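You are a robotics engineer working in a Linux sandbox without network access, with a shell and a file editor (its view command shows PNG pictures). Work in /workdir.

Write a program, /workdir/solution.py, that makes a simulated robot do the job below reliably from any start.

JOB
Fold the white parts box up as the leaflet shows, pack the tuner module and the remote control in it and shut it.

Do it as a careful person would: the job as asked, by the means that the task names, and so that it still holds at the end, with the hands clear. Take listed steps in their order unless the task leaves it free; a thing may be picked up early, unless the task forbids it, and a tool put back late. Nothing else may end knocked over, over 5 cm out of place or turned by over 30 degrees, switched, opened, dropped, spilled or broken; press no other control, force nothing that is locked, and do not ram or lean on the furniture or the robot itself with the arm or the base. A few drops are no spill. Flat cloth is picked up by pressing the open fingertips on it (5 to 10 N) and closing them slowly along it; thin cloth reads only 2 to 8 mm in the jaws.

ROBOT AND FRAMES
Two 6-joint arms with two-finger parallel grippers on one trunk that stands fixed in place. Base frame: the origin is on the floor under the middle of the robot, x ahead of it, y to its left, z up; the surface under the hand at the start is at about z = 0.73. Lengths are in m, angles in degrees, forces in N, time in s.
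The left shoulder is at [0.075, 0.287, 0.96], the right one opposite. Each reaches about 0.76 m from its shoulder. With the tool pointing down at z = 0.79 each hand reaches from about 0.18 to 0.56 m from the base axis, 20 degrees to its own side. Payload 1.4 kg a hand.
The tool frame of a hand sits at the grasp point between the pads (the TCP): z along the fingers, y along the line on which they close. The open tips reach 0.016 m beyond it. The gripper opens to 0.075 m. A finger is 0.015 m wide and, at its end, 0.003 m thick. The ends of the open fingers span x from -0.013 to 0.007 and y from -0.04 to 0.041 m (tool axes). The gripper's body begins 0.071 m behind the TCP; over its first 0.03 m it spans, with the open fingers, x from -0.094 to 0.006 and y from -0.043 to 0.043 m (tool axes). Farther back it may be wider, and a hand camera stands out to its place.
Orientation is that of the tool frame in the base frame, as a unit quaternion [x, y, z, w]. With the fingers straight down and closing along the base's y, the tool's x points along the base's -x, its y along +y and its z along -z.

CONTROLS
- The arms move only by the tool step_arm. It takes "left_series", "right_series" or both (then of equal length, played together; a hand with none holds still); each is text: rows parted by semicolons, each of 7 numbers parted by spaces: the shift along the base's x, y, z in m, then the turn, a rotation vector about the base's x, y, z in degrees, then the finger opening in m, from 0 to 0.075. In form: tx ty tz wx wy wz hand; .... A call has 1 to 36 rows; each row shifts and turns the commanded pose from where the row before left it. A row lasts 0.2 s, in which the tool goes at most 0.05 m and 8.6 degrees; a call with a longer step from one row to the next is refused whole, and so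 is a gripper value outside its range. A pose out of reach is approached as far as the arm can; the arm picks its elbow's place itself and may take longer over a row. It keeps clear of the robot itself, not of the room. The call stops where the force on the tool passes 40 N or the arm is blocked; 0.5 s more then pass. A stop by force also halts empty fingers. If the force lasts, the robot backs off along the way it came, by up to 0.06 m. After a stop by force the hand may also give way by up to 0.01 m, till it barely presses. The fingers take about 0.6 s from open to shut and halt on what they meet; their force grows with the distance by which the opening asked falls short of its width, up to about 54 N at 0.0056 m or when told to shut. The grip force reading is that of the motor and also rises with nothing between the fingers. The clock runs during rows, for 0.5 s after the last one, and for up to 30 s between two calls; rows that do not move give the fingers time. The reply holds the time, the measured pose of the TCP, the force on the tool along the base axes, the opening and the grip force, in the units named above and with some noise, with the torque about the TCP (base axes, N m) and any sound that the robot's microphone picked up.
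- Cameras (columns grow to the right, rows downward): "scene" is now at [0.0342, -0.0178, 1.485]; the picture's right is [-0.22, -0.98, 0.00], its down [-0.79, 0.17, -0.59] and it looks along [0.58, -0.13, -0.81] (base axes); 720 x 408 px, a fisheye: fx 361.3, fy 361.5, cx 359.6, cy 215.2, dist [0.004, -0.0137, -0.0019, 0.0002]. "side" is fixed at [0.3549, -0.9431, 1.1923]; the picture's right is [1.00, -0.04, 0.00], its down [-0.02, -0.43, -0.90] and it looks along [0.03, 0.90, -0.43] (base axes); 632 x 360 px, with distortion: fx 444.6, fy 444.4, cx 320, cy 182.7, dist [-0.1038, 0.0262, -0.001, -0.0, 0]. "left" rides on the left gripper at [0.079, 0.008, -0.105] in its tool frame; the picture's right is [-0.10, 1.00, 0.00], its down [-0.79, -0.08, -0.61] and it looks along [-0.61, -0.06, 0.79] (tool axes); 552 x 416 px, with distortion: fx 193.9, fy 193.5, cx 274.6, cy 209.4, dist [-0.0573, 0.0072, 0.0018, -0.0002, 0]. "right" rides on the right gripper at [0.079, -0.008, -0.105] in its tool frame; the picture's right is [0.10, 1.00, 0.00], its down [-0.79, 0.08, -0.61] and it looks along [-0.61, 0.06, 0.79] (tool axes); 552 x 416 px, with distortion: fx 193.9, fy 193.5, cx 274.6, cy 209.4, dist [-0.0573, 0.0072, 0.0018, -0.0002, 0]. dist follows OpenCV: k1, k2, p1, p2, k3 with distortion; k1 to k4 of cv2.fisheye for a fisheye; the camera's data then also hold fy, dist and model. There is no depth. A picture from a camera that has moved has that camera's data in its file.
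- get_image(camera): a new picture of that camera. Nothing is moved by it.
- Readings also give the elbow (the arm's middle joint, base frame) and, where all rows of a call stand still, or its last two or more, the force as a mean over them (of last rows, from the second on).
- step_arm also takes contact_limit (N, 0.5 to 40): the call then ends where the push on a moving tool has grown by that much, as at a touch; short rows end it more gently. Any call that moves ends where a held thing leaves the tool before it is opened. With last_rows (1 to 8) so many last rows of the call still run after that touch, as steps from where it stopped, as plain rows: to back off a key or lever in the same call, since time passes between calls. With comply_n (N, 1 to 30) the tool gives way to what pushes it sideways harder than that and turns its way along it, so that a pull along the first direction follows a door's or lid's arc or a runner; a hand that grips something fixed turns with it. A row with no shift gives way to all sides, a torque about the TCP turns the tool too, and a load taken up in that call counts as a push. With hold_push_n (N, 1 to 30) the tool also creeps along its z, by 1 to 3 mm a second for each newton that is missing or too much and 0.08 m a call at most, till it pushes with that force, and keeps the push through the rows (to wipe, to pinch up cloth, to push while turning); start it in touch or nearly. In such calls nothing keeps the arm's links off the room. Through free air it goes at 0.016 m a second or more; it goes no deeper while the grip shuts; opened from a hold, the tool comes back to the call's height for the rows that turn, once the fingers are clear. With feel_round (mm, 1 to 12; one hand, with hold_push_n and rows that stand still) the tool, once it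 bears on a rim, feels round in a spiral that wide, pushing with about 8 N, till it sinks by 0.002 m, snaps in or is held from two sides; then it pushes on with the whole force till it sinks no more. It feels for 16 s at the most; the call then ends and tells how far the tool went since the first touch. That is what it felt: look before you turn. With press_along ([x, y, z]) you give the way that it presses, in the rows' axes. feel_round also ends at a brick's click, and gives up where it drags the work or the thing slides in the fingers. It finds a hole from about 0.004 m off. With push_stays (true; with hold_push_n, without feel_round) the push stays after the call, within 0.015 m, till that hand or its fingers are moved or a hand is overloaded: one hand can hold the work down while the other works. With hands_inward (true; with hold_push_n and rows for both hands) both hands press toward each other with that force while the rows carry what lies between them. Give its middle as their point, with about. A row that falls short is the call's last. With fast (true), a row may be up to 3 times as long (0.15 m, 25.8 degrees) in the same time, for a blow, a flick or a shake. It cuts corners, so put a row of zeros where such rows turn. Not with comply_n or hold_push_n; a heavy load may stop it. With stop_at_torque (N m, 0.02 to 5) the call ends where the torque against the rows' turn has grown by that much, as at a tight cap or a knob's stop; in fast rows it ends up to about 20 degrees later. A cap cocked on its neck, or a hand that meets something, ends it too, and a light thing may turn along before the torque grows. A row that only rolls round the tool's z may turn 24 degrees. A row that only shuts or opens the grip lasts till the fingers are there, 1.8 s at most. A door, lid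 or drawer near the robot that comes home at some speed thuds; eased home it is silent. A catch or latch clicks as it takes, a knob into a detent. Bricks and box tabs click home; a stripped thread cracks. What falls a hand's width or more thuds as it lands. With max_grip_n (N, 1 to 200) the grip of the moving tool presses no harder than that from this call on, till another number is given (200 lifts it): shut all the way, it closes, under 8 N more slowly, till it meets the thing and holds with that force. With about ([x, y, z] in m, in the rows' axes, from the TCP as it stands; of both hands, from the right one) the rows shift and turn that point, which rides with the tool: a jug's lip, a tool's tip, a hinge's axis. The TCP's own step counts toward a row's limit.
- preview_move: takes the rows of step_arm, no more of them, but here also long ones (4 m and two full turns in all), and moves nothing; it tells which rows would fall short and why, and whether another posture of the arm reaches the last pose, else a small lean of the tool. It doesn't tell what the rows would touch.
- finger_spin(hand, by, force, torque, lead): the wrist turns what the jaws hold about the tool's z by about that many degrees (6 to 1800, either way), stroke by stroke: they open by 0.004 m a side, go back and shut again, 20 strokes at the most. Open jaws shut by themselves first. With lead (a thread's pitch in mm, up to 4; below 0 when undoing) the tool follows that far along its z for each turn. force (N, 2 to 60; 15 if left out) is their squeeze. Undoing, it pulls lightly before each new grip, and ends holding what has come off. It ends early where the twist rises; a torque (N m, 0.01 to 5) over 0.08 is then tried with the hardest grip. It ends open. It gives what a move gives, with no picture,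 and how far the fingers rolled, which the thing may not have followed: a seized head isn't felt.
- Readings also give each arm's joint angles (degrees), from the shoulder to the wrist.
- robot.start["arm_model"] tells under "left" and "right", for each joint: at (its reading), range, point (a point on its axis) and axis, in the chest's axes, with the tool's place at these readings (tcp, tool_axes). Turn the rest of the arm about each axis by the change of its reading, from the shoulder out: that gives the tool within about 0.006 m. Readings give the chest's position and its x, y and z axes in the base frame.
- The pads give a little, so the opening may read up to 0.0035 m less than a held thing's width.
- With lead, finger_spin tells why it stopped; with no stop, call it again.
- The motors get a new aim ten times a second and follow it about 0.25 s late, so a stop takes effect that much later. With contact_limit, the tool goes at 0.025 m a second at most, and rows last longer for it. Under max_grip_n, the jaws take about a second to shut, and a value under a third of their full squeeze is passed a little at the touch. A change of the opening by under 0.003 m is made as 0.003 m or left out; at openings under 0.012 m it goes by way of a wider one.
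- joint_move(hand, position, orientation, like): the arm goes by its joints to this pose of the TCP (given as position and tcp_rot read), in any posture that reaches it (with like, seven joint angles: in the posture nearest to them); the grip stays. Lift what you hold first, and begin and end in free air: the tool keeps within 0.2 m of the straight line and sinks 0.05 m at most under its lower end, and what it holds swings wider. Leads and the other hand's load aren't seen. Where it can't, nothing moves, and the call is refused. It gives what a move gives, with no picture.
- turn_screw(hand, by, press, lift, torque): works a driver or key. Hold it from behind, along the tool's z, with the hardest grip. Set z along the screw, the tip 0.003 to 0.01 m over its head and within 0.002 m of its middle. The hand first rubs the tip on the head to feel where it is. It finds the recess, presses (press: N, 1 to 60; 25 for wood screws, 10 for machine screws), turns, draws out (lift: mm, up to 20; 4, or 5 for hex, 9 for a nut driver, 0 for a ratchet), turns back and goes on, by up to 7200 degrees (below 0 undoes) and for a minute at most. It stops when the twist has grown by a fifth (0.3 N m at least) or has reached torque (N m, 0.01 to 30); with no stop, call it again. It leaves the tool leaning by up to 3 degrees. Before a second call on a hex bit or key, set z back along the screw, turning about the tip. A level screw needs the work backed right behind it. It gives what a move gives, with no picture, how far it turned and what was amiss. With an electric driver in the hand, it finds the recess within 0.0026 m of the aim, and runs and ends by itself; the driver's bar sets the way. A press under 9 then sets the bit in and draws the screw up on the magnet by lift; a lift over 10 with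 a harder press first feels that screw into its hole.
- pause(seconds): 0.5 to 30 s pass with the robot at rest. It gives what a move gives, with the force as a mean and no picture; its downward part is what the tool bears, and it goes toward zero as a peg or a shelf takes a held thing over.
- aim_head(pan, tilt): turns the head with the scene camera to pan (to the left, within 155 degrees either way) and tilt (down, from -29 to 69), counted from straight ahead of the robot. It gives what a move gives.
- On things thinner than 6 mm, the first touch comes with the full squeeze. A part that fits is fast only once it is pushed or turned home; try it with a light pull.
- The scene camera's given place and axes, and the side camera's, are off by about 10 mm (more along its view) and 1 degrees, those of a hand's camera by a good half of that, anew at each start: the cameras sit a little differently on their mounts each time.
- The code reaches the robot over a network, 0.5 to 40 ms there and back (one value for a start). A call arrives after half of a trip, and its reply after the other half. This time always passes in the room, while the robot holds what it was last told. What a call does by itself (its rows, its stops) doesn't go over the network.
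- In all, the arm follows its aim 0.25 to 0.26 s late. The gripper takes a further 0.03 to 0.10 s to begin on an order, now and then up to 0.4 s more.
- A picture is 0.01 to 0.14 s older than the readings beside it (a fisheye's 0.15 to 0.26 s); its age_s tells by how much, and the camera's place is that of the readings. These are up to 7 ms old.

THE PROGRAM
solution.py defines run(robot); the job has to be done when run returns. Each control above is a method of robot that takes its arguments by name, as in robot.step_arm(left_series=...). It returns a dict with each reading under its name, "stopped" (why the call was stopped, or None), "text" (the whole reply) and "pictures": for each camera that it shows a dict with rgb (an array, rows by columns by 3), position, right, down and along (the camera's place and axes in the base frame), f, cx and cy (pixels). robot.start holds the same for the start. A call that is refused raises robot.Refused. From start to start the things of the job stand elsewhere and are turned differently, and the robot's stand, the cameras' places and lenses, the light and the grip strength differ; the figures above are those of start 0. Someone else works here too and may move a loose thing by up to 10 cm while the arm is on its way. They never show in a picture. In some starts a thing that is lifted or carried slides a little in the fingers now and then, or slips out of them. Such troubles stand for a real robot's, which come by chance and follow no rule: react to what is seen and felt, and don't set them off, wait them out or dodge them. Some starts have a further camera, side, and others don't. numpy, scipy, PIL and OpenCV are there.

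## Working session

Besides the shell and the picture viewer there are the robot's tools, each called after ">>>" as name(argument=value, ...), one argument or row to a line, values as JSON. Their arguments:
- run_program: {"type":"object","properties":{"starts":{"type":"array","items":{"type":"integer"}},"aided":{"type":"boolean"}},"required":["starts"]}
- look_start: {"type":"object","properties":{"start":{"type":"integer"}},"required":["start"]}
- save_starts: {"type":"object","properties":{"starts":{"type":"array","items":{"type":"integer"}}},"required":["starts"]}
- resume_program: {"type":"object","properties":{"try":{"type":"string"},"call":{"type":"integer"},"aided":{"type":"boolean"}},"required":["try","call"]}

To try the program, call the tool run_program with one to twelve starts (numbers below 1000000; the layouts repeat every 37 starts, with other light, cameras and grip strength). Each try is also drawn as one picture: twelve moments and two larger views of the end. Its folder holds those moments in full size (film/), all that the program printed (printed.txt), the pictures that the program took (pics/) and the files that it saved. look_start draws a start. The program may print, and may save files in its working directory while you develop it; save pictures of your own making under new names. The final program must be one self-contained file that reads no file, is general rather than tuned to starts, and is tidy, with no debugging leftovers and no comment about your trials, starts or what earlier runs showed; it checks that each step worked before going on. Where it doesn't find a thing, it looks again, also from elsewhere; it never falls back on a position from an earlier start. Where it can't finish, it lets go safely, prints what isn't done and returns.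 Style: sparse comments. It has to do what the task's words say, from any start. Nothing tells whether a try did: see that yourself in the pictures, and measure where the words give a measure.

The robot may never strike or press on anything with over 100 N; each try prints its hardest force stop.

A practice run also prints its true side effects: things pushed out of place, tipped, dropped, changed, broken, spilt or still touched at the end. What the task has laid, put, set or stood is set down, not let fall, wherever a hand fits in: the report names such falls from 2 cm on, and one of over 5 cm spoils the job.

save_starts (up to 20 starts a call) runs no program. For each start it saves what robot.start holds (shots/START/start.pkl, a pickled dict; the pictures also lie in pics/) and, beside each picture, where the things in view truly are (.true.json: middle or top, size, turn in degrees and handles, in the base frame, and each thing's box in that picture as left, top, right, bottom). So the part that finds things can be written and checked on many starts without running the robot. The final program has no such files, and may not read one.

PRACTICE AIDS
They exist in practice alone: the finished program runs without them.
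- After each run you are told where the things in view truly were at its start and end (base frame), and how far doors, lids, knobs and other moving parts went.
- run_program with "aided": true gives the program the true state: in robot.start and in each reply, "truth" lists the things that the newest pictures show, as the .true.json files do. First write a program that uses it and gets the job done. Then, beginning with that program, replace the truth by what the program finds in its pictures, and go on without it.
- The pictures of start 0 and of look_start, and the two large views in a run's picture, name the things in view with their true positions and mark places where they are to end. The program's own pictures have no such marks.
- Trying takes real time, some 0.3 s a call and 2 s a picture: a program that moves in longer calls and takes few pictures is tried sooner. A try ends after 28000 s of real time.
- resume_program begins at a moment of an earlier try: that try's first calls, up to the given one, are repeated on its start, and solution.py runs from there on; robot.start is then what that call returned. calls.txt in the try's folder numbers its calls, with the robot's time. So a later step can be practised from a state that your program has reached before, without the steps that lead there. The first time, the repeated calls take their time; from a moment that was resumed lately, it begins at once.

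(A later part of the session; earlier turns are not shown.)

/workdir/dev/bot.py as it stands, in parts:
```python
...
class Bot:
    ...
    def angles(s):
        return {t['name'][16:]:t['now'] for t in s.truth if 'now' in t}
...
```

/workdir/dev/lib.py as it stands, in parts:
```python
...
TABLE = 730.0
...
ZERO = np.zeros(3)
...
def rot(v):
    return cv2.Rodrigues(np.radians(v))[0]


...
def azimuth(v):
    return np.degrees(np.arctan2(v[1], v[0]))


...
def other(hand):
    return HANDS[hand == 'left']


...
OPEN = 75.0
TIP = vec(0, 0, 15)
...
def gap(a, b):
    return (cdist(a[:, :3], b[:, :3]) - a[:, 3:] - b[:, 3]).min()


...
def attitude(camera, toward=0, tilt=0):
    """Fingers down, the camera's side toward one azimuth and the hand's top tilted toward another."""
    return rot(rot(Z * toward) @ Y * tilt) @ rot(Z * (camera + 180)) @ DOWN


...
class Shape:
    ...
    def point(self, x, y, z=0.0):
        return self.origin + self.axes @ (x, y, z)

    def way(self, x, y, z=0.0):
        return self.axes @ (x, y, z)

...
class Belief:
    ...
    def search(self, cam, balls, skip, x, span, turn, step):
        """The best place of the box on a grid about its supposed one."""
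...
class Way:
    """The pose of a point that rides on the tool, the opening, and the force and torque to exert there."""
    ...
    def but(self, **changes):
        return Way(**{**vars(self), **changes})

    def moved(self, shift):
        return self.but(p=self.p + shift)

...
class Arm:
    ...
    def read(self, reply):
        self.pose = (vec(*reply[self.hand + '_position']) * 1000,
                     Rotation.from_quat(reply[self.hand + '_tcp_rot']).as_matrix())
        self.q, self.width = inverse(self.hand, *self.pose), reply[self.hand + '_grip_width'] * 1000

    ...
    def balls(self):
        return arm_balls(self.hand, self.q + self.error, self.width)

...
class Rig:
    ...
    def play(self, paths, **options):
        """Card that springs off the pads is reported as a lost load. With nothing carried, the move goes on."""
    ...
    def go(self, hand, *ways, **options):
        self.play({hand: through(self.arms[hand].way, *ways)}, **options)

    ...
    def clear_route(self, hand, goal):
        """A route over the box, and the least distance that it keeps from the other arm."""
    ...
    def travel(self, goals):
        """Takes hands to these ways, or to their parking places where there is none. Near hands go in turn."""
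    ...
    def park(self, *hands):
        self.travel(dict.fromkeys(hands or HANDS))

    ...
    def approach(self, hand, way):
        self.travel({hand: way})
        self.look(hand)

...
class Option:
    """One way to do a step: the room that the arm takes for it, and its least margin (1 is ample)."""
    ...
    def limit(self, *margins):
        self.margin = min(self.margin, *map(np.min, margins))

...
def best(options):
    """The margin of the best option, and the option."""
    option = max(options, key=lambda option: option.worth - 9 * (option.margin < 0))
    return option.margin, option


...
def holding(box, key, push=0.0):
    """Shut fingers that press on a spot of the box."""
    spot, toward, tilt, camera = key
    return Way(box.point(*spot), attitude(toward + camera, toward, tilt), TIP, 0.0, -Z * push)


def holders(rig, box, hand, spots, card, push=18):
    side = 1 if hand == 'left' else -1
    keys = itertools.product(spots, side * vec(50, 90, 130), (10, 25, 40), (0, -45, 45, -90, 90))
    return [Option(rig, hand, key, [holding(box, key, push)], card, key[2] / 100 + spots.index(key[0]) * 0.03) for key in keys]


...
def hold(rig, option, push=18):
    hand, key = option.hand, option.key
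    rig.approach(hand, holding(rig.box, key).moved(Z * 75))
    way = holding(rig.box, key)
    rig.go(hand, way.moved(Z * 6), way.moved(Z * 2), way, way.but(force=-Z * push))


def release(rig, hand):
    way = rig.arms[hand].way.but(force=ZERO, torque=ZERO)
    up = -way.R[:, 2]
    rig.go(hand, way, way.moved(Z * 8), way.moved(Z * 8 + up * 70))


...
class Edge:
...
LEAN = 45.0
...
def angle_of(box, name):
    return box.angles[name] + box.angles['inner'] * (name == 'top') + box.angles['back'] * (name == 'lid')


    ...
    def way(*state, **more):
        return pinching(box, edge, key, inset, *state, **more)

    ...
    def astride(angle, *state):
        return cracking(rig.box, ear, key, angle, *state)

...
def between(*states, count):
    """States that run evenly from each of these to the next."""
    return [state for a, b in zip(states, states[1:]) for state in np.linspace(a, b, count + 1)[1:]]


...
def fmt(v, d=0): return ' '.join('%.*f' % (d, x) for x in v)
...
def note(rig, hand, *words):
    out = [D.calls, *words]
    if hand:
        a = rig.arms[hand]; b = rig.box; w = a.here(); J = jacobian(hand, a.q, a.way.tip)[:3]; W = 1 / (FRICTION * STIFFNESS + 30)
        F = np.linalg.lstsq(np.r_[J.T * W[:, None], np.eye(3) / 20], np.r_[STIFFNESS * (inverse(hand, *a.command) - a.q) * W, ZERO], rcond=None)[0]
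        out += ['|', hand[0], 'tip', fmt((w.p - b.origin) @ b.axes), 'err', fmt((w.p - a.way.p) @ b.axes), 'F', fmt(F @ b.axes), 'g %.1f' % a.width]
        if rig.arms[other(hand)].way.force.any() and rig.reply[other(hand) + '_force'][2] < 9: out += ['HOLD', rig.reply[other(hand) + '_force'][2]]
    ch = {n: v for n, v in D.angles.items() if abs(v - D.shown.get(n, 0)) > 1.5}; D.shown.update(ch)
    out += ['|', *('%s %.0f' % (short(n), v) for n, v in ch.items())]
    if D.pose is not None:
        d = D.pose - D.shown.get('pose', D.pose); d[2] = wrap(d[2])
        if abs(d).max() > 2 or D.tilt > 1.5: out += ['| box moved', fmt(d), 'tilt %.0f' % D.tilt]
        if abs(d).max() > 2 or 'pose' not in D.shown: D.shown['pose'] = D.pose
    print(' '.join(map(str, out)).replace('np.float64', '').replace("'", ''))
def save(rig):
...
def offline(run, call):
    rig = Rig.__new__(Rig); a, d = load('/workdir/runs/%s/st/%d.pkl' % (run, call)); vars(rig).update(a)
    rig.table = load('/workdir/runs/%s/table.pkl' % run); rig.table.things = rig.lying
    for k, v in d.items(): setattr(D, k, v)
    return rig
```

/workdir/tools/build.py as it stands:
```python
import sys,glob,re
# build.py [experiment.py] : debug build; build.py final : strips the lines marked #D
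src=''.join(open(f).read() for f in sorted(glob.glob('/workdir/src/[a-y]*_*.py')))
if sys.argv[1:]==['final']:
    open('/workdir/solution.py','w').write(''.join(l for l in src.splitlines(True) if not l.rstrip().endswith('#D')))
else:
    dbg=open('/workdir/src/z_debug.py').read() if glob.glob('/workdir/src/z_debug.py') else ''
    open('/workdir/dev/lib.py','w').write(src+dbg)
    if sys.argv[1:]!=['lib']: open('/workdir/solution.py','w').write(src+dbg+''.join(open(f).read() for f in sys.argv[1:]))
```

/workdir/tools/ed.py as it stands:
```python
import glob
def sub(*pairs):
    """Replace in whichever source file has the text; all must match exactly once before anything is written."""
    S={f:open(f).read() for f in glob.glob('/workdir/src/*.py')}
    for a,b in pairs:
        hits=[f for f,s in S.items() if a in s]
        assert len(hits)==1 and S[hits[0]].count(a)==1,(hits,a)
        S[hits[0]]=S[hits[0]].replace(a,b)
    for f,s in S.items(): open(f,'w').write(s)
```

```bash
cd /workdir; cut -c1-200 runs/081_start183/log.txt | head -50; echo ----; cut -c1-200 runs/082_start183/log.txt | head -50; echo ----; cut -c1-200 runs/080_start183/log.txt | head -30; cat runs/079_start183/printed.txt | head -20
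```

```text
time: 479.9
left_position: [0.2995, 0.3406, 0.9394]
left_tcp_rot: [0.0, 1.0, 0.001, 0.0]
left_force: [3.7, 0.0, 0.4]
left_torque: [-0.05, -0.07, -0.06]
left_grip_width: 0.0749
left_grip_force: 0.0
left_joint angles: [-8.1, 3.9, 0.0, 109.8, 66.3, 90.1, -8.1]
left_elbow: [0.0978, 0.305, 1.223]
right_position: [0.4235, -0.1411, 0.7519]
right_tcp_rot: [-0.115, 0.981, 0.05, 0.147]
right_force: [0.7, 0.1, 16.0]
right_torque: [0.13, 0.36, 0.06]
right_grip_width: 0.0749
right_grip_force: 0.1
right_joint angles: [22.2, 37.9, 0.0, 109.6, 14.8, 89.0, 9.0]
right_elbow: [0.2291, -0.231, 1.168]
right joints allow a turn about the tool's z of: [110.0, -130.0]
chest position: [-0.0002, 0.0001, 0.9599]
chest axes: [[1.0, 0.0, 0.0002], [0.0, 1.0, -0.0001], [-0.0002, 0.0001, 1.0]]
head pan, tilt: [0.0, 54.9]
1 pressed tips -23.3 -124.8 -3.3; -22.9 -199.7 -5.9; 0.1 0.3 0.1 -0.0 | r tip -23 -125 -3 err -8 -1 -6 F -1 1 -19 g 74.9 | LFear 87 RFear 84 Lside 87 Rside 86 LBear 97 RBear 100
4 bite tips -23.6 -126.7 -1.9; -23.4 -191.6 -4.2; 0.9 0.5 0.1 -0.1 | r tip -24 -124 -2 err -9 0 -5 F -1 0 -13 g 65.0 |
6 lean 4 tips -23.7 -130.3 -1.4; -23.1 -192.7 4.6; 3.9 4.2 3.8 -0.1 | r tip -24 -126 -2 err -9 -2 -5 F -0 -1 -16 g 62.7 | inner 4 top 4
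8 lean 10 tips -23.4 -128.8 -1.5; -22.6 -190.4 10.3; 2.9 7.3 6.6 -0.1 | r tip -23 -125 -2 err -8 -1 -5 F -0 -1 -19 g 62.7 | inner 7 top 7
10 lean 16 tips -23.3 -128.2 -0.5; -22.1 -187.9 17.2; 1.6 10.4 9.5 -0.1 | r tip -23 -124 -2 err -8 -0 -5 F -0 -1 -19 g 62.3 | inner 10 top 10
12 lean 22 tips -21.9 -128.5 -0.3; -20.2 -185.3 23.4; 0.1 0.5 -0.4 -0.1 | r tip -22 -125 -2 err -7 -1 -5 F -0 -1 -18 g 61.6 | inner -0 top 0
14 lean 28 tips -21.6 -126.4 -0.0; -19.6 -180.6 29.2; 0.1 0.5 -0.4 -0.1 | r tip -22 -123 -2 err -7 1 -5 F -0 -1 -18 g 61.6 |
----
step_arm g 0.0578 0.1 0.3 0.2 -0.1
step_arm g 0.0745 0.1 0.8 0.2 -0.1
step_arm g 0.0749 0.0 0.7 0.2 -0.1
step_arm g 0.0749 0.1 0.7 0.2 -0.1
4 pinch from 0 inset 6 top 30 end 66 wait 12.0 | r tip -3 -121 79 err 12 3 4 F -1 -1 2 g 74.9 | LFear 86 RFear 84 Lside 87 Rside 86 LBear 97 RBear 100
joint_move g 0.0749 0.0 0.7 0.2 -0.1
get_image g 0.0749 0.0 0.7 0.2 -0.1
   6 VISION right True 0.81 -30.4 -1.3 1.6 {}
-1.6326645655087813
step_arm g 0.0749 0.0 0.7 0.2 -0.1
joint_move g 0.0749 0.0 0.7 0.2 -0.1
get_image g 0.0749 0.0 0.7 0.2 -0.1
   9 VISION right True 0.71 -29.2 -0.6 1.0 {}
step_arm g 0.0749 0.1 0.7 0.2 -0.1
step_arm g 0.0749 0.1 0.7 0.2 -0.0
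step_arm g 0.0581 7.3 16.4 17.1 -0.2
step_arm g 0.0745 0.1 3.0 4.4 -0.2
step_arm g 0.0749 0.1 3.0 4.4 -0.0
step_arm g 0.0749 0.1 3.0 4.4 -0.0
15 pinch from -1 inset 6 top 30 end 66 wait 12.0 | r tip -17 -127 74 err -2 -3 -1 F -0 -0 3 g 74.9 | inner 4 top 3 | box moved -1 -3 0 tilt 0
joint_move g 0.0749 0.1 3.0 4.4 -0.0
get_image g 0.0749 0.1 3.0 4.4 -0.0
   17 VISION right True 0.75 -28.6 -0.9 0.7 {}
7.315355426637504
step_arm g 0.0749 0.1 3.0 4.4 -0.0
joint_move g 0.0749 0.0 3.0 4.4 -0.0
get_image g 0.0749 0.0 3.0 4.4 -0.0
   20 VISION right True 0.70 -29.1 -1.0 0.7 {}
step_arm g 0.0749 0.1 3.0 4.4 -0.0
step_arm g 0.0749 0.1 3.0 4.4 -0.1
step_arm g 0.0574 6.1 18.3 22.5 -0.1
step_arm g 0.0749 0.0 4.3 7.7 -0.3
step_arm g 0.0749 0.1 4.3 7.7 -0.3
25 pinch from 7 inset 6 top 37 end 65 wait 8.0 | r tip -17 -126 71 err -2 -2 -4 F -1 -1 4 g 74.9 | inner 8 | box moved 0 3 0 tilt 0
joint_move g 0.0749 0.0 4.3 7.7 -0.3
get_image g 0.0749 0.0 4.3 7.7 -0.3
   27 VISION right True 0.80 -29.7 -2.8 0.2 {}
12.342071667613874
----
   4 VISION scene True 0.84 -4.1 9.1 0.4 {}
   7 VISION right True 0.79 -17.6 -6.6 -0.1 {}
7 table ((290.0), (655.0)) |
   7 SEEN tuner  scene True 0.84 at 556 379 err 7 2 3 z 0 tilt 0
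   7 SEEN remote scene True 0.62 at 495 -472 err -4 -14 2 z 0 tilt 0
7 DRAG 477 -43 12 -> 398 5 12 right ((-50.0), 10, 0) 1.15 |
   10 VISION right True 0.77 -20.0 -6.4 -0.9 {}
   15 VISION right True 0.84 -20.6 -3.5 -1.7 {}
15 DRAG 412 -11 8 -> 398 5 12 left ((50.0), 10, 0) 1.2 | | box moved -62 29 -2 tilt 0
   19 VISION left True 0.80 -15.3 -5.5 -1.2 {}
24 DRAG 407 2 8 -> 398 5 12 left ((50.0), 10, 0) 1.2 | | box moved -15 15 -1 tilt 0
32 == bend up the left side (left, 0, -1, 25) 1.06 at 404 3 8 | | box moved -4 2 0 tilt 0
42 pinch from 0 inset 11 top 53 end 63 wait 0.0 | l tip -87 -0 76 err -2 -0 1 F -1 1 3 g 74.9 | Lside 21
51 pinch from 21 inset 14 top 77 end 56 wait 0.0 | l tip -84 2 72 err -1 2 -3 F -2 2 7 g 74.9 | Lside 35
60 pinch from 35 inset 20 top 149 end 14 wait 0.0 | l tip -36 -0 75 err 1 -0 -0 F 0 -0 -1 g 74.9 | Lside 61
   62 VISION left True 0.78 -8.9 -6.5 -0.7 {'Lside': '98/61'}
62 SHIFT 406 3 8 -> 398 5 1 left (left side, 0, -1, 0, 1) 0.6 |
67 shifted | l tip -110 -2 32 err 2 -2 1 F -1 -0 -0 g 2.3 | | box moved -5 2 -6 tilt 0
70 == bend up the right side (left, 45, 1, 25) 1.04 at 400 5 2 |
80 pinch from -0 inset 11 top 53 end 63 wait 0.0 | l tip 87 49 70 err 1 4 -5 F -0 0 3 g 74.9 | Rside 19
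89 pinch from 19 inset 13 top 74 end 58 wait 0.0 | l tip 82 46 73 err -1 1 -2 F 0 0 2 g 74.5 | Rside 29
98 pinch from 28 inset 16 top 87 end 52 wait 0.0 | l tip 81 47 72 err 1 2 -3 F -0 0 3 g 73.7 | Rside 36 | box moved -4 0 1 tilt 0
107 pinch from 35 inset 20 top 149 end 14 wait 0.0 | l tip 35 45 74 err -2 -0 -1 F 0 0 0 g 74.9 | Rside 62
109 == crease the right side (left, 45, -45, -10, -25) (right, -55 0 3, -130, 10, -90) 1.00 at 399 9 3 |
   113 VISION right True 0.81 -13.6 -7.9 -2.4 {}
   117 VISION left True 0.82 -13.4 -8.2 -2.4 {}
131 easing 0.5 | l tip 62 50 19 err 6 5 -8 F -5 1 -11 g 0.0 | RFear -21 Rside 144 RBear -21
133 pressed | l tip 68 49 18 err 5 -0 -2 F -3 -0 -9 g 0.0 | RFear -20 RBear -20
134 up | l tip 119 48 83 err -1 3 -8 F -1 1 5 g 0.0 | RFear -9 Rside 86 RBear -9
   136 VISION left True 0.81 -12.2 -7.7 -2.2 {}
Trying again to roll the front wall over the ears: the tabs of the front wall did not click home.
Trying again to roll the front wall over the ears: the tabs of the front wall did not click home.
Trying again to roll the front wall over the ears: the tabs of the front wall did not click home.
Trying again to roll the front wall over the ears: the tabs of the front wall did not click home.
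Trying again to roll the front wall over the ears: the tabs of the front wall did not click home.
Trying again to roll the front wall over the ears: the tabs of the front wall did not click home.
Trying again to roll the front wall over the ears: the tabs of the front wall did not click home.
Stopped, as it failed to roll the front wall over the ears. Not done: roll the front wall over the ears, bend up the left wing, crease the left wing, bend up the right wing, crease the right wing, bend up the flap, lift the lid, raise the back wall, pack the tuner module, pack the remote control, shut the lid.
```

```bash
cd /workdir; cp -r src /tmp/src_083; cat > /tmp/p40.py <<'E'
from ed import sub
sub(
("def pinch(rig, hand, name, key, aim, most):", "def pinch(rig, hand, name, key, aim, most, firmer):"),
(" + 3 * (name == 'top' and lean > most / 2)", " + firmer * (lean > most / 2)"),
("pinch(rig, hand, name, key, aim, LEAN if aim > 30 else 28)", "pinch(rig, hand, name, key, aim, LEAN if aim > 30 else 28, 3 * (angles[-1] < angles[-2] + 1.5))"),
('''def rock_home(rig, hand, astride):
    """The tabs jam on the floor under a plain squeeze. Rocking the grip walks them to their slots."""
    def rocked(lean):
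        return astride.but(R=rot(rig.box.way(lean, 0)) @ astride.R, opening=0.0, force=-Z * 4)
    rig.heard = ''
    rig.play({hand: [rocked(0)] * 4}, max_grip_n=25)
    for k in range(12 if rig.arms[hand].width > 5 else 0):
        lean = 9 if rig.arms[hand].width > 15 else 7
        rig.go(hand, rocked(lean), rocked(-lean), rocked(0), max_grip_n=25 if k < 7 else 40)
        note(rig, hand, 'rocked')  #D
        if 'click' in rig.heard:
            break
    rig.go(hand, rocked(-6), rocked(0))
''', '''def tamping(box, key, height, push=0.0):
    """Shut fingertips across the top of the front wall."""
    place, facing, tilt = key
    R = attitude(azimuth(box.way(0, facing)), azimuth(box.way(place, 0)), tilt)
    return Way(box.point(place, -66.5, 64 + height), R, TIP, 0.0, -Z * push)


def tamp(rig, hand):
    """Presses down on the top of the front wall, beside the other hand. Tells whether there was room for that."""
    options = [Option(rig, hand, key, [tamping(rig.box, key, 30), tamping(rig.box, key, 0, 24)], (), key[2] / 100)
               for key in itertools.product((-55, 55, -72, 72), (1, -1), (10, 25, 40))]
    for option in options:
        if option.margin > 0:
            option.limit(gap(option.room, rig.arms[other(hand)].balls()) / 25)
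    margin, option = best(options)
    note(rig, None, 'tamp', option.key, margin)  #D
    if margin > 0:
        release(rig, hand)
        rig.travel({hand: tamping(rig.box, option.key, 30)})
        rig.go(hand, *(tamping(rig.box, option.key, *state) for state in ((6,), (2,), (0,), (0, 24))))
        note(rig, hand, 'tamped')  #D
    return margin > 0


def rock_home(rig, hand, astride):
    """The tabs jam on the floor under a plain squeeze. Rocking the grip walks them to their slots."""
    arm = rig.arms[hand]

    def rocked(lean):
        return astride.but(R=rot(rig.box.way(lean, 0)) @ astride.R, opening=0.0, force=-Z * 4)

    def rock(*grips):
        for grip in grips:
            if 'click' not in rig.heard and arm.width > 5:
                lean = 9 if arm.width > 15 else 7
                rig.go(hand, rocked(lean), rocked(-lean), rocked(0), max_grip_n=grip)
                note(rig, hand, 'rocked', grip)  #D
    rig.heard = ''
    rig.play({hand: [rocked(0)] * 4}, max_grip_n=25)
    rock(25, 25, 25, 25, 25, 25, 40, 40, 40, 6)
    if 'click' not in rig.heard and 5 < arm.width < 14 and tamp(rig, other(hand)):
        rock(6, 12, 25, 25, 40)
    rig.go(hand, rocked(-6), rocked(0))
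'''),
('''    def entry():
        box = rig.box
        spot = way(box.angles['front'], angle_of(box, 'top'), 56, 40).moved(box.way(0, -14, -12))
        return spot.moved(Z * max(TABLE + 6 - spot.p[2], 0))
    rig.park(hand)
    hold(rig, holder)
    rig.approach(hand, entry().moved(rig.box.way(0, -15, 60)))
    rig.go(hand, entry().moved(rig.box.way(0, -8, 10)), entry())
    note(rig, hand, 'entry')  #D
    front, roll = rig.box.angles['front'], angle_of(rig.box, 'top')
    states = [(front, roll, 52, 40, 0, 0, 0), (max(front, 15), roll + 15, 48, 40, 0, 2, 0),
              (max(front, 45), roll + 22, 47, 35, 0, 2, 0), (max(front, 70), roll + 24, 46, 28, 35, 2, 0),
              (88, roll + 26, 46, 22, 70, 2.3, 0), (88, max(75, roll + 30), 44, 20, 72, 4, -1),
              (89, max(100, roll + 35), 44, 18, 66, 4.5, 0), (90, 122, 45, 12, 51, 4.5, 2), (90, 141, 44, 7, 38, 3, 3),
              (90, 153, 43, 3, 29, 1.5, 3), (90, 166, 41, 0, 18, 0, 2)]
    rig.go(hand, entry().moved(rig.box.way(0, 14)))
    rig.play({hand: [way(*state) for state in between(*states, count=5)]})
''', '''    def course():
        """The ways that lead to the inner wall's outer face, and the states that stand the front wall up."""
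        box, front, roll = rig.box, rig.box.angles['front'], angle_of(rig.box, 'top')
        if front + roll > 110:
            touch = way(front, roll, 44, 45, OPEN)
            return [touch.moved(box.way(0, -14, 22)), touch], [
                (front, roll, 44, 45, 52, 0, 0), (89, roll + 5, 44, 20, 50, 2, 1), (90, max(100, roll + 10), 44, 16, 52, 4.5, 1)]
        under = way(front, roll, 56, 40).moved(box.way(0, 0, -12))
        under = under.moved(Z * max(TABLE + 5 - under.p[2], 0)).but(force=-Z * 1.5)
        return [under.moved(box.way(0, -22, 10)), under.moved(box.way(0, -14)), under.moved(box.way(0, 7))], [
            (front, roll, 48, 40, 0, 0, 0), (max(front, 15), roll + 15, 47, 40, 0, 2, 0),
            (max(front, 45), roll + 22, 47, 35, 0, 2, 0), (max(front, 70), roll + 24, 46, 28, 35, 2, 0),
            (88, roll + 26, 46, 22, 70, 2.3, 0), (88, max(75, roll + 30), 44, 20, 72, 4, -1),
            (89, max(100, roll + 35), 44, 18, 66, 4.5, 0)]
    rig.park(hand)
    hold(rig, holder)
    rig.approach(hand, course()[0][0].moved(rig.box.way(0, -7, 50)).but(force=ZERO))
    entry, states = course()
    states += [(90, 122, 45, 12, 51, 4.5, 2), (90, 141, 44, 7, 38, 3, 3), (90, 153, 43, 3, 29, 1.5, 3), (90, 166, 41, 0, 18, 0, 2)]
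    rig.go(hand, *entry[:-1])
    rig.go(hand, entry[-1])
    note(rig, hand, 'entry')  #D
    for k in range(len(states) - 1) if getattr(D, 'slow', 0) else ():  #D
        rig.play({hand: [way(*state) for state in between(*states[k:k + 2], count=5)]}); note(rig, hand, states[k + 1])  #D
    if getattr(D, 'slow', 0): states = states[-1:] * 2  #D
    rig.play({hand: [way(*state) for state in between(*states, count=5)]})
'''))
E
PYTHONPATH=tools python /tmp/p40.py; python tools/build.py lib
cat > /tmp/t40.py <<'E'
import sys; sys.path.insert(0,'/workdir/dev')
from lib import *
import glob,re
for f in sorted(glob.glob('runs/083*/log.txt')+glob.glob('runs/076*/log.txt')):
    run=f.split('/')[1]
    L=[l for l in open(f) if ' rocked ' in l]
    if not L: continue
    call=int(L[0].split()[0]); hand='left' if '| l tip' in L[0] else 'right'
    try: rig=offline(run,call)
    except Exception as e: print(run,e); continue
    rig.failed=set(); h=other(hand)
    options = [Option(rig, h, key, [tamping(rig.box, key, 30), tamping(rig.box, key, 0, 24)], (), key[2] / 100)
               for key in itertools.product((-55, 55, -72, 72), (1, -1), (10, 25, 40))]
    m0=max(o.margin for o in options)
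    for option in options:
        if option.margin > 0: option.limit(gap(option.room, rig.arms[hand].balls()) / 25)
    m,o=best(options)
    ways,room=rig.clear_route(h,tamping(rig.box,o.key,30)) if m>0 else (0,0)
    print(run,h,'%.2f %.2f'%(m0,m),o.key,'route %.0f'%room, fmt(rig.belief.x[18:21]), re.search(r'== roll.*',open(f).read()).group(0)[36:])
E
python /tmp/t40.py
```

```text
076_start127 right 1.20 -0.08 (55, 1, 40) route 0 394 -6 175  (left, 0, 1, 0) (right, 0 35 3, -90, 40, 0) 1.00 at 396 -5 175 |
076_start128 right 0.74 -0.75 (72, 1, 40) route 0 387 52 177  (left, 0, 1, 0) (right, 0 50 3, -130, 25, -45) 1.00 at 389 51 177 |
076_start131 right 0.42 -0.13 (55, 1, 40) route 0 422 56 177  (left, -20, 1, 0) (right, 0 35 3, -90, 25, 45) 1.00 at 424 57 177 |
076_start132 right 1.20 -0.52 (55, 1, 40) route 0 392 -2 181  (left, 0, 1, 0) (right, 0 50 3, -130, 25, -90) 1.00 at 394 -0 181 |
076_start133 right 1.05 -0.43 (55, 1, 40) route 0 391 31 178  (left, 0, 1, 0) (right, 0 35 3, -90, 25, 45) 0.94 at 391 30 178 |
076_start135 right 0.49 -0.35 (55, 1, 40) route 0 401 71 181  (left, 0, 1, 0) (right, 0 50 3, -130, 25, -45) 0.94 at 401 71 180 |
076_start136 left 0.78 -0.03 (-72, 1, 40) route 0 366 -53 8  (right, 0, -1, 0) (left, 0 50 3, 130, 25, 90) 1.00 at 368 -53 7 |
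076_start139 left 1.20 -0.44 (-55, 1, 40) route 0 407 61 358  (right, -20, -1, 0) (left, 0 50 3, 130, 25, 90) 1.00 at 410 64 357 |
076_start140 right -1.67 -1.67 (-55, 1, 10) route 0 416 81 167  (left, 0, 1, 0) (right, 0 50 3, -130, 25, 0) 0.83 at 416 82 167 |
076_start141 right 0.36 -0.43 (55, 1, 40) route 0 386 74 177  (left, 0, 1, 0) (right, 0 50 3, -130, 25, -45) 0.92 at 388 75 178 |
076_start143 right 1.17 -0.09 (55, 1, 40) route 0 378 1 178  (left, 0, 1, 0) (right, 0 50 3, -130, 25, -45) 1.00 at 379 0 178 |
083_start185 right 1.20 -0.73 (72, 1, 40) route 0 398 -4 179  (left, 0, 1, 0) (right, 0 35 3, -90, 25, 45) 0.98 at 400 -4 179 |
083_start198 right -1.06 -1.06 (55, 1, 10) route 0 385 -6 178  (left, 0, 1, 0) (right, 0 35 3, -130, 25, -90) 0.94 at 388 -4 178 |
083_start199 left 1.20 -0.67 (-72, 1, 40) route 0 399 -16 359  (right, 0, -1, 0) (left, 0 50 3, 130, 25, 90) 1.00 at 400 -17 360 |
083_start200 right 1.20 -0.27 (55, 1, 40) route 0 395 -7 179  (left, 0, 1, 0) (right, 0 35 3, -90, 25, 45) 0.95 at 396 -6 179 |
083_start203 right -0.91 -0.91 (55, 1, 10) route 0 389 19 180  (left, 0, 1, 0) (right, 0 50 3, -130, 25, -90) 1.00 at 392 21 180 |
083_start208 left 1.20 -0.88 (-55, 1, 40) route 0 395 2 360  (right, 0, -1, 0) (left, 0 35 3, 90, 25, -45) 0.94 at 396 1 360 |
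083_start211 right 1.20 -0.81 (55, 1, 40) route 0 398 -6 179  (left, 0, 1, 0) (right, 0 35 3, -90, 25, 45) 1.00 at 400 -5 179 |
083_start212 left 0.64 -0.35 (-55, 1, 40) route 0 380 -71 3  (right, 0, -1, 0) (left, 0 35 3, 90, 25, -45) 0.82 at 381 -71 3 |
083_start216 left 1.20 -0.02 (-55, 1, 40) route 0 396 114 360  (right, 0, -1, 12) (left, 0 50 3, 130, 25, 90) 1.00 at 397 112 360 |
083_start218 left 1.20 -0.02 (-72, 1, 40) route 0 395 31 2  (right, 0, -1, 0) (left, 0 50 3, 130, 25, 90) 1.00 at 393 29 2 |
083_start219 left 1.20 -0.64 (-72, 1, 40) route 0 392 5 360  (right, 0, -1, 0) (left, 0 50 3, 130, 25, 90) 1.00 at 395 4 359 |
083_start220 left 1.20 -1.05 (-72, 1, 25) route 0 392 0 10  (right, 0, -1, 0) (left, 0 50 3, 130, 25, 90) 1.00 at 393 -0 9 |
```

```bash
cd /workdir; cat > /tmp/t40.py <<'E'
import sys; sys.path.insert(0,'/workdir/dev')
from lib import *
import glob,re
for f in sorted(glob.glob('runs/083*/log.txt')+glob.glob('runs/076*/log.txt')):
    run=f.split('/')[1]
    L=[l for l in open(f) if ' rocked ' in l]
    if not L: continue
    call=int(L[0].split()[0]); hand='left' if '| l tip' in L[0] else 'right'
    try: rig=offline(run,call)
    except Exception as e: print(run,e); continue
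    rig.failed=set(); h=other(hand)
    options = holders(rig, rig.box, h, [(x,-66.5,64) for x in (-55,55,-80,80)], (), 24)
    m0=max(o.margin for o in options)
    for option in options:
        if option.margin > 0: option.limit(gap(option.room, rig.arms[hand].balls()) / 25)
    m,o=best(options)
    ways,room=rig.clear_route(h,holding(rig.box,o.key).moved(Z*30)) if m>0 else (0,0)
    print(run,h,'%.2f %.2f'%(m0,m),str(o.key).replace('np.float64',''),'route %.0f'%room, fmt(rig.belief.x[18:21]), re.search(r'== roll.*',open(f).read()).group(0)[36:54])
E
python /tmp/t40.py; sed -n 66,148p src/a_arm.py
```

```text
076_start127 right 1.20 -0.05 ((-55, -66.5, 64), (-130.0), 10, -90) route 0 394 -6 175  (left, 0, 1, 0) (
076_start128 right 1.20 -0.05 ((80, -66.5, 64), (-130.0), 10, 90) route 0 387 52 177  (left, 0, 1, 0) (
076_start131 right 0.57 -0.11 ((80, -66.5, 64), (-50.0), 10, 0) route 0 422 56 177  (left, -20, 1, 0)
076_start132 right 1.20 -0.02 ((55, -66.5, 64), (-130.0), 25, 0) route 0 392 -2 181  (left, 0, 1, 0) (
076_start133 right 1.20 -0.01 ((80, -66.5, 64), (-130.0), 25, 0) route 0 391 31 178  (left, 0, 1, 0) (
076_start135 right 0.93 -0.02 ((55, -66.5, 64), (-130.0), 10, -90) route 0 401 71 181  (left, 0, 1, 0) (
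076_start136 left 1.20 -0.03 ((80, -66.5, 64), (130.0), 25, 0) route 0 366 -53 8  (right, 0, -1, 0)
076_start139 left 1.20 -0.08 ((55, -66.5, 64), (130.0), 10, -90) route 0 407 61 358  (right, -20, -1, 
076_start140 right 0.03 -0.06 ((80, -66.5, 64), (-50.0), 10, 45) route 0 416 81 167  (left, 0, 1, 0) (
076_start141 right 0.52 -0.12 ((80, -66.5, 64), (-90.0), 25, -45) route 0 386 74 177  (left, 0, 1, 0) (
076_start143 right 1.17 -0.01 ((-80, -66.5, 64), (-130.0), 10, -90) route 0 378 1 178  (left, 0, 1, 0) (
083_start185 right 1.20 -0.04 ((-80, -66.5, 64), (-90.0), 10, 45) route 0 398 -4 179  (left, 0, 1, 0) (
083_start198 right 0.54 -0.06 ((-80, -66.5, 64), (-90.0), 25, -90) route 0 385 -6 178  (left, 0, 1, 0) (
083_start199 left 1.20 -0.01 ((-80, -66.5, 64), (130.0), 10, -90) route 0 399 -16 359  (right, 0, -1, 0)
083_start200 right 1.20 -0.03 ((-55, -66.5, 64), (-90.0), 10, 45) route 0 395 -7 179  (left, 0, 1, 0) (
083_start203 right 0.40 -0.04 ((-80, -66.5, 64), (-90.0), 25, 0) route 0 389 19 180  (left, 0, 1, 0) (
083_start208 left 1.20 -0.04 ((55, -66.5, 64), (90.0), 10, -45) route 0 395 2 360  (right, 0, -1, 0)
083_start211 right 1.20 -0.12 ((-55, -66.5, 64), (-90.0), 10, 45) route 0 398 -6 179  (left, 0, 1, 0) (
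083_start212 left 0.97 -0.05 ((-80, -66.5, 64), (130.0), 10, 90) route 0 380 -71 3  (right, 0, -1, 0)
083_start216 left 1.20 -0.08 ((80, -66.5, 64), (90.0), 40, 90) route 0 396 114 360  (right, 0, -1, 12
083_start218 left 1.20 -0.04 ((55, -66.5, 64), (90.0), 25, -45) route 0 395 31 2  (right, 0, -1, 0)
083_start219 left 1.20 -0.05 ((-80, -66.5, 64), (130.0), 10, -90) route 0 392 5 360  (right, 0, -1, 0)
083_start220 left 1.20 -0.05 ((55, -66.5, 64), (130.0), 10, -90) route 0 392 0 10  (right, 0, -1, 0)
# ---------------------------------------------------------------- arms

LOW = vec(-148, -88, 2, -88, 2, -118)
HIGH = vec(173, 118, 175, 88, 178, 118)
STIFFNESS = np.radians(vec(80, 80, 80, 10, 10, 10)) * 1000
FRICTION = vec(0.27, 0.78, 0.5, 0.33, 0.43, 0.42)
DOWN = np.diag([-1.0, 1, -1])
OPEN = 75.0
TIP = vec(0, 0, 15)


def chain(hand, q):
    """Points on the six joint axes, the axes, and the pose of the tool."""
    s = 1 if hand == 'right' else -1
    root = vec(60, -s * 300, 960)
    R = rot(Z * s * q[0])
    pitch = R[:, 1]
    points = [root, root + R @ (20, 0, 0)]
    for turn, link in zip(q[1:4], ((0, 0, 264), (-60, 0, 245), (0, 0, 74))):
        R = R @ rot(Y * turn)
        points.append(points[-1] + R @ link)
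    sway = R[:, 0] * s
    R = R @ rot(X * s * (q[4] - 90)) @ rot(Z * s * q[5])
    axes = [Z * s, pitch, pitch, pitch, sway, R[:, 2] * s]
    return np.array(points + points[-1:]), np.array(axes), points[-1] + R @ (44, 0, 166), R


def forward(hand, q):
    return chain(hand, q)[2:]


def inverse(hand, p, R):
    """The joint angles for a pose, or for the outstretched arm where it is too far."""
    s = 1 if hand == 'right' else -1
    cross = p - R @ (44, 0, 166) - (60, -s * 300, 960)
    yaw = azimuth(cross)
    L = rot(-Z * yaw) @ R
    pitch = azimuth((L[2, 2], L[0, 2])) % 360
    out, up = np.hypot(*cross[:2]) - 20 - 74 * sin(pitch), cross[2] - 74 * cos(pitch)
    fore = np.hypot(245, 60)
    c = np.clip((out ** 2 + up ** 2 - 264 ** 2 - fore ** 2) / (2 * 264 * fore), -1, 0.997)
    bend = np.degrees(np.arccos(c))
    shoulder = azimuth((up, out)) - azimuth((264 + fore * c, fore * sin(bend)))
    elbow = bend + azimuth((245, 60))
    sway = np.degrees(np.arcsin(np.clip(-L[1, 2], -1, 1)))
    return vec(s * yaw, shoulder, elbow, pitch - shoulder - elbow, 90 + s * sway, s * azimuth((L[1, 1], L[1, 0])))


def jacobian(hand, q, tip=ZERO):
    points, axes, p, R = chain(hand, q)
    return np.c_[np.cross(axes, p + R @ tip - points), axes].T


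def hand_shape():
    """Balls that cover a gripper: place, radius, and which finger they ride on. The camera comes last."""
    balls = []
    for z, r, xs in ((11, 4, (2, -2)), (3, 5, (1, -7)), (-8, 7, (0, -10, -17)), (-22, 9, (-2, -16, -29)),
                     (-40, 11, (-4, -24, -44)), (-58, 13, (-7, -30, -55, -78))):
        balls += [(x, s * r * 0.8, z, r, s) for x in xs for s in (1, -1)]
    balls += [(x, y, -76, 14, 0) for x in (-8, -44, -80) for y in (-32, 0, 32)]
    balls += [(-44, 0, z, 35, 0) for z in (-105, -135, -165)] + [(-86, 0, -98, 17, 0)]
    balls += [(x, 0, -122, 10, 0) for x in (5, 25, 45, 65)] + [(88, 0, -119, 24, 0)]
    return np.array(balls, float)


HAND = hand_shape()
BARE = len(HAND) - 5


def hand_balls(p, R, opening):
    return np.c_[p + (HAND[:, :3] + np.outer(HAND[:, 4], Y * opening / 2)) @ R.T, HAND[:, 3]]


def arm_balls(hand, q, opening):
    """The hand, then five balls on the upper arm, then the forearm and the wrist."""
    (_, shoulder, elbow, wrist, cross, _), axes, p, R = chain(hand, q)
    u = np.linspace(0, 1, 7)[:, None]
    root = elbow + rot(axes[1] * (q[1] + q[2])) @ (np.cross(axes[1], Z) * -60 + Z * 30)
    motor = cross - np.outer((40, 68), axes[4] * axes[0][2])
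    links = np.r_[shoulder + (elbow - shoulder) * u[2:], root + (wrist - root) * u, motor]
    return np.r_[hand_balls(p, R, opening), np.c_[links, [42] * 5 + [52, 54, 54, 48, 40, 38, 48, 35, 40]]]
```

```bash
cd /workdir; grep -n -A32 "^def roll_front" runs/065_start82/solution.py; ls runs | grep -E "^0(6[5-9]|7[0-4])" | tr '\n' ' '; cat /tmp/roll.py | head -60
```

```text
1399:def roll_front(rig, worker, holder):
1400-    """Raises the front wall, rolls its top over the ears and squeezes the inner wall home."""
1401-    hand, key = worker.hand, worker.key
1402-
1403-    def way(*state):
1404-        return rolling(rig.box, key, *state)
1405-
1406-    def entry():
1407-        box = rig.box
1408-        spot = way(box.angles['front'], angle_of(box, 'top'), 56, 40).moved(box.way(0, -14, -12))
1409-        return spot.moved(Z * max(TABLE + 6 - spot.p[2], 0))
1410-    rig.park(hand)
1411-    hold(rig, holder)
1412-    rig.approach(hand, entry().moved(rig.box.way(0, -15, 60)))
1413-    rig.go(hand, entry().moved(rig.box.way(0, -8, 10)), entry())
1414-    note(rig, hand, 'entry')  #D
1415-    front, roll = rig.box.angles['front'], angle_of(rig.box, 'top')
1416-    states = [(front, roll, 52, 40, 0, 0, 0), (max(front, 15), roll + 15, 48, 40, 0, 2, 0),
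1417-              (max(front, 45), roll + 22, 47, 35, 0, 2, 0), (max(front, 70), roll + 24, 46, 28, 35, 2, 0),
1418-              (88, roll + 26, 46, 22, 70, 2.3, 0), (88, max(75, roll + 30), 44, 20, 72, 4, -1),
1419-              (89, max(100, roll + 35), 44, 18, 66, 4.5, 0), (90, 122, 45, 12, 51, 4.5, 2), (90, 141, 44, 7, 38, 3, 3),
1420-              (90, 153, 43, 3, 29, 1.5, 3), (90, 166, 41, 0, 18, 0, 2)]
1421-    rig.go(hand, entry().moved(rig.box.way(0, 14)))
1422-    rig.play({hand: [way(*state) for state in between(*states, count=5)]})
1423-    note(rig, hand, 'rolled')  #D
1424-    if not rock_home(rig, hand, way(90, 180, 42, 0, 10).at(TIP)):
1425-        rig.belief.expect('front', 55, 20)
1426-        expect_fold(rig, 'top', 100, 20)
1427-        raise Trouble('the tabs of the front wall did not click home')
1428-    for name, angle in (('front', 90), ('top', 82), ('inner', 98), ('right side', 89), ('left side', 89),
1429-                        ('right front ear', 90), ('left front ear', 90)):
1430-        rig.belief.expect(name, angle, 1)
1431-    rig.park(hand)
065_start75 065_start76 065_start77 065_start79 065_start80 065_start81 065_start82 065_start83 065_start84 065_start85 065_start88 065_start89 066_start82 067_start82 068_start82 069_start82 070_start82 071_start79 072_start79 073_start79 074_start84 import glob,re,sys
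for f in sorted(glob.glob('/workdir/runs/0[456]*/log.txt')):
    A={}
    n=0
    for l in open(f):
        parts=l.split('|')
        if 'VISION' in l or '>>' in l: continue
        if ' rolled ' in l:
            before=dict(A)
        for k,v in re.findall(r'\b(Rside|Lside|RFear|LFear|top|inner|front) (-?\d+)', '|'.join(parts[1:])): A[k]=int(v)
        if ' rolled ' in l:
            n+=1
            if n==1: print(f.split('/')[-2], 'before', ' '.join('%s %s'%(k,before.get(k,0)) for k in ('Rside','Lside','RFear','LFear','top','inner','front')), '-> top',A.get('top'),'inner',A.get('inner'),'sides',A.get('Rside'),A.get('Lside'), parts[1][:40])
```

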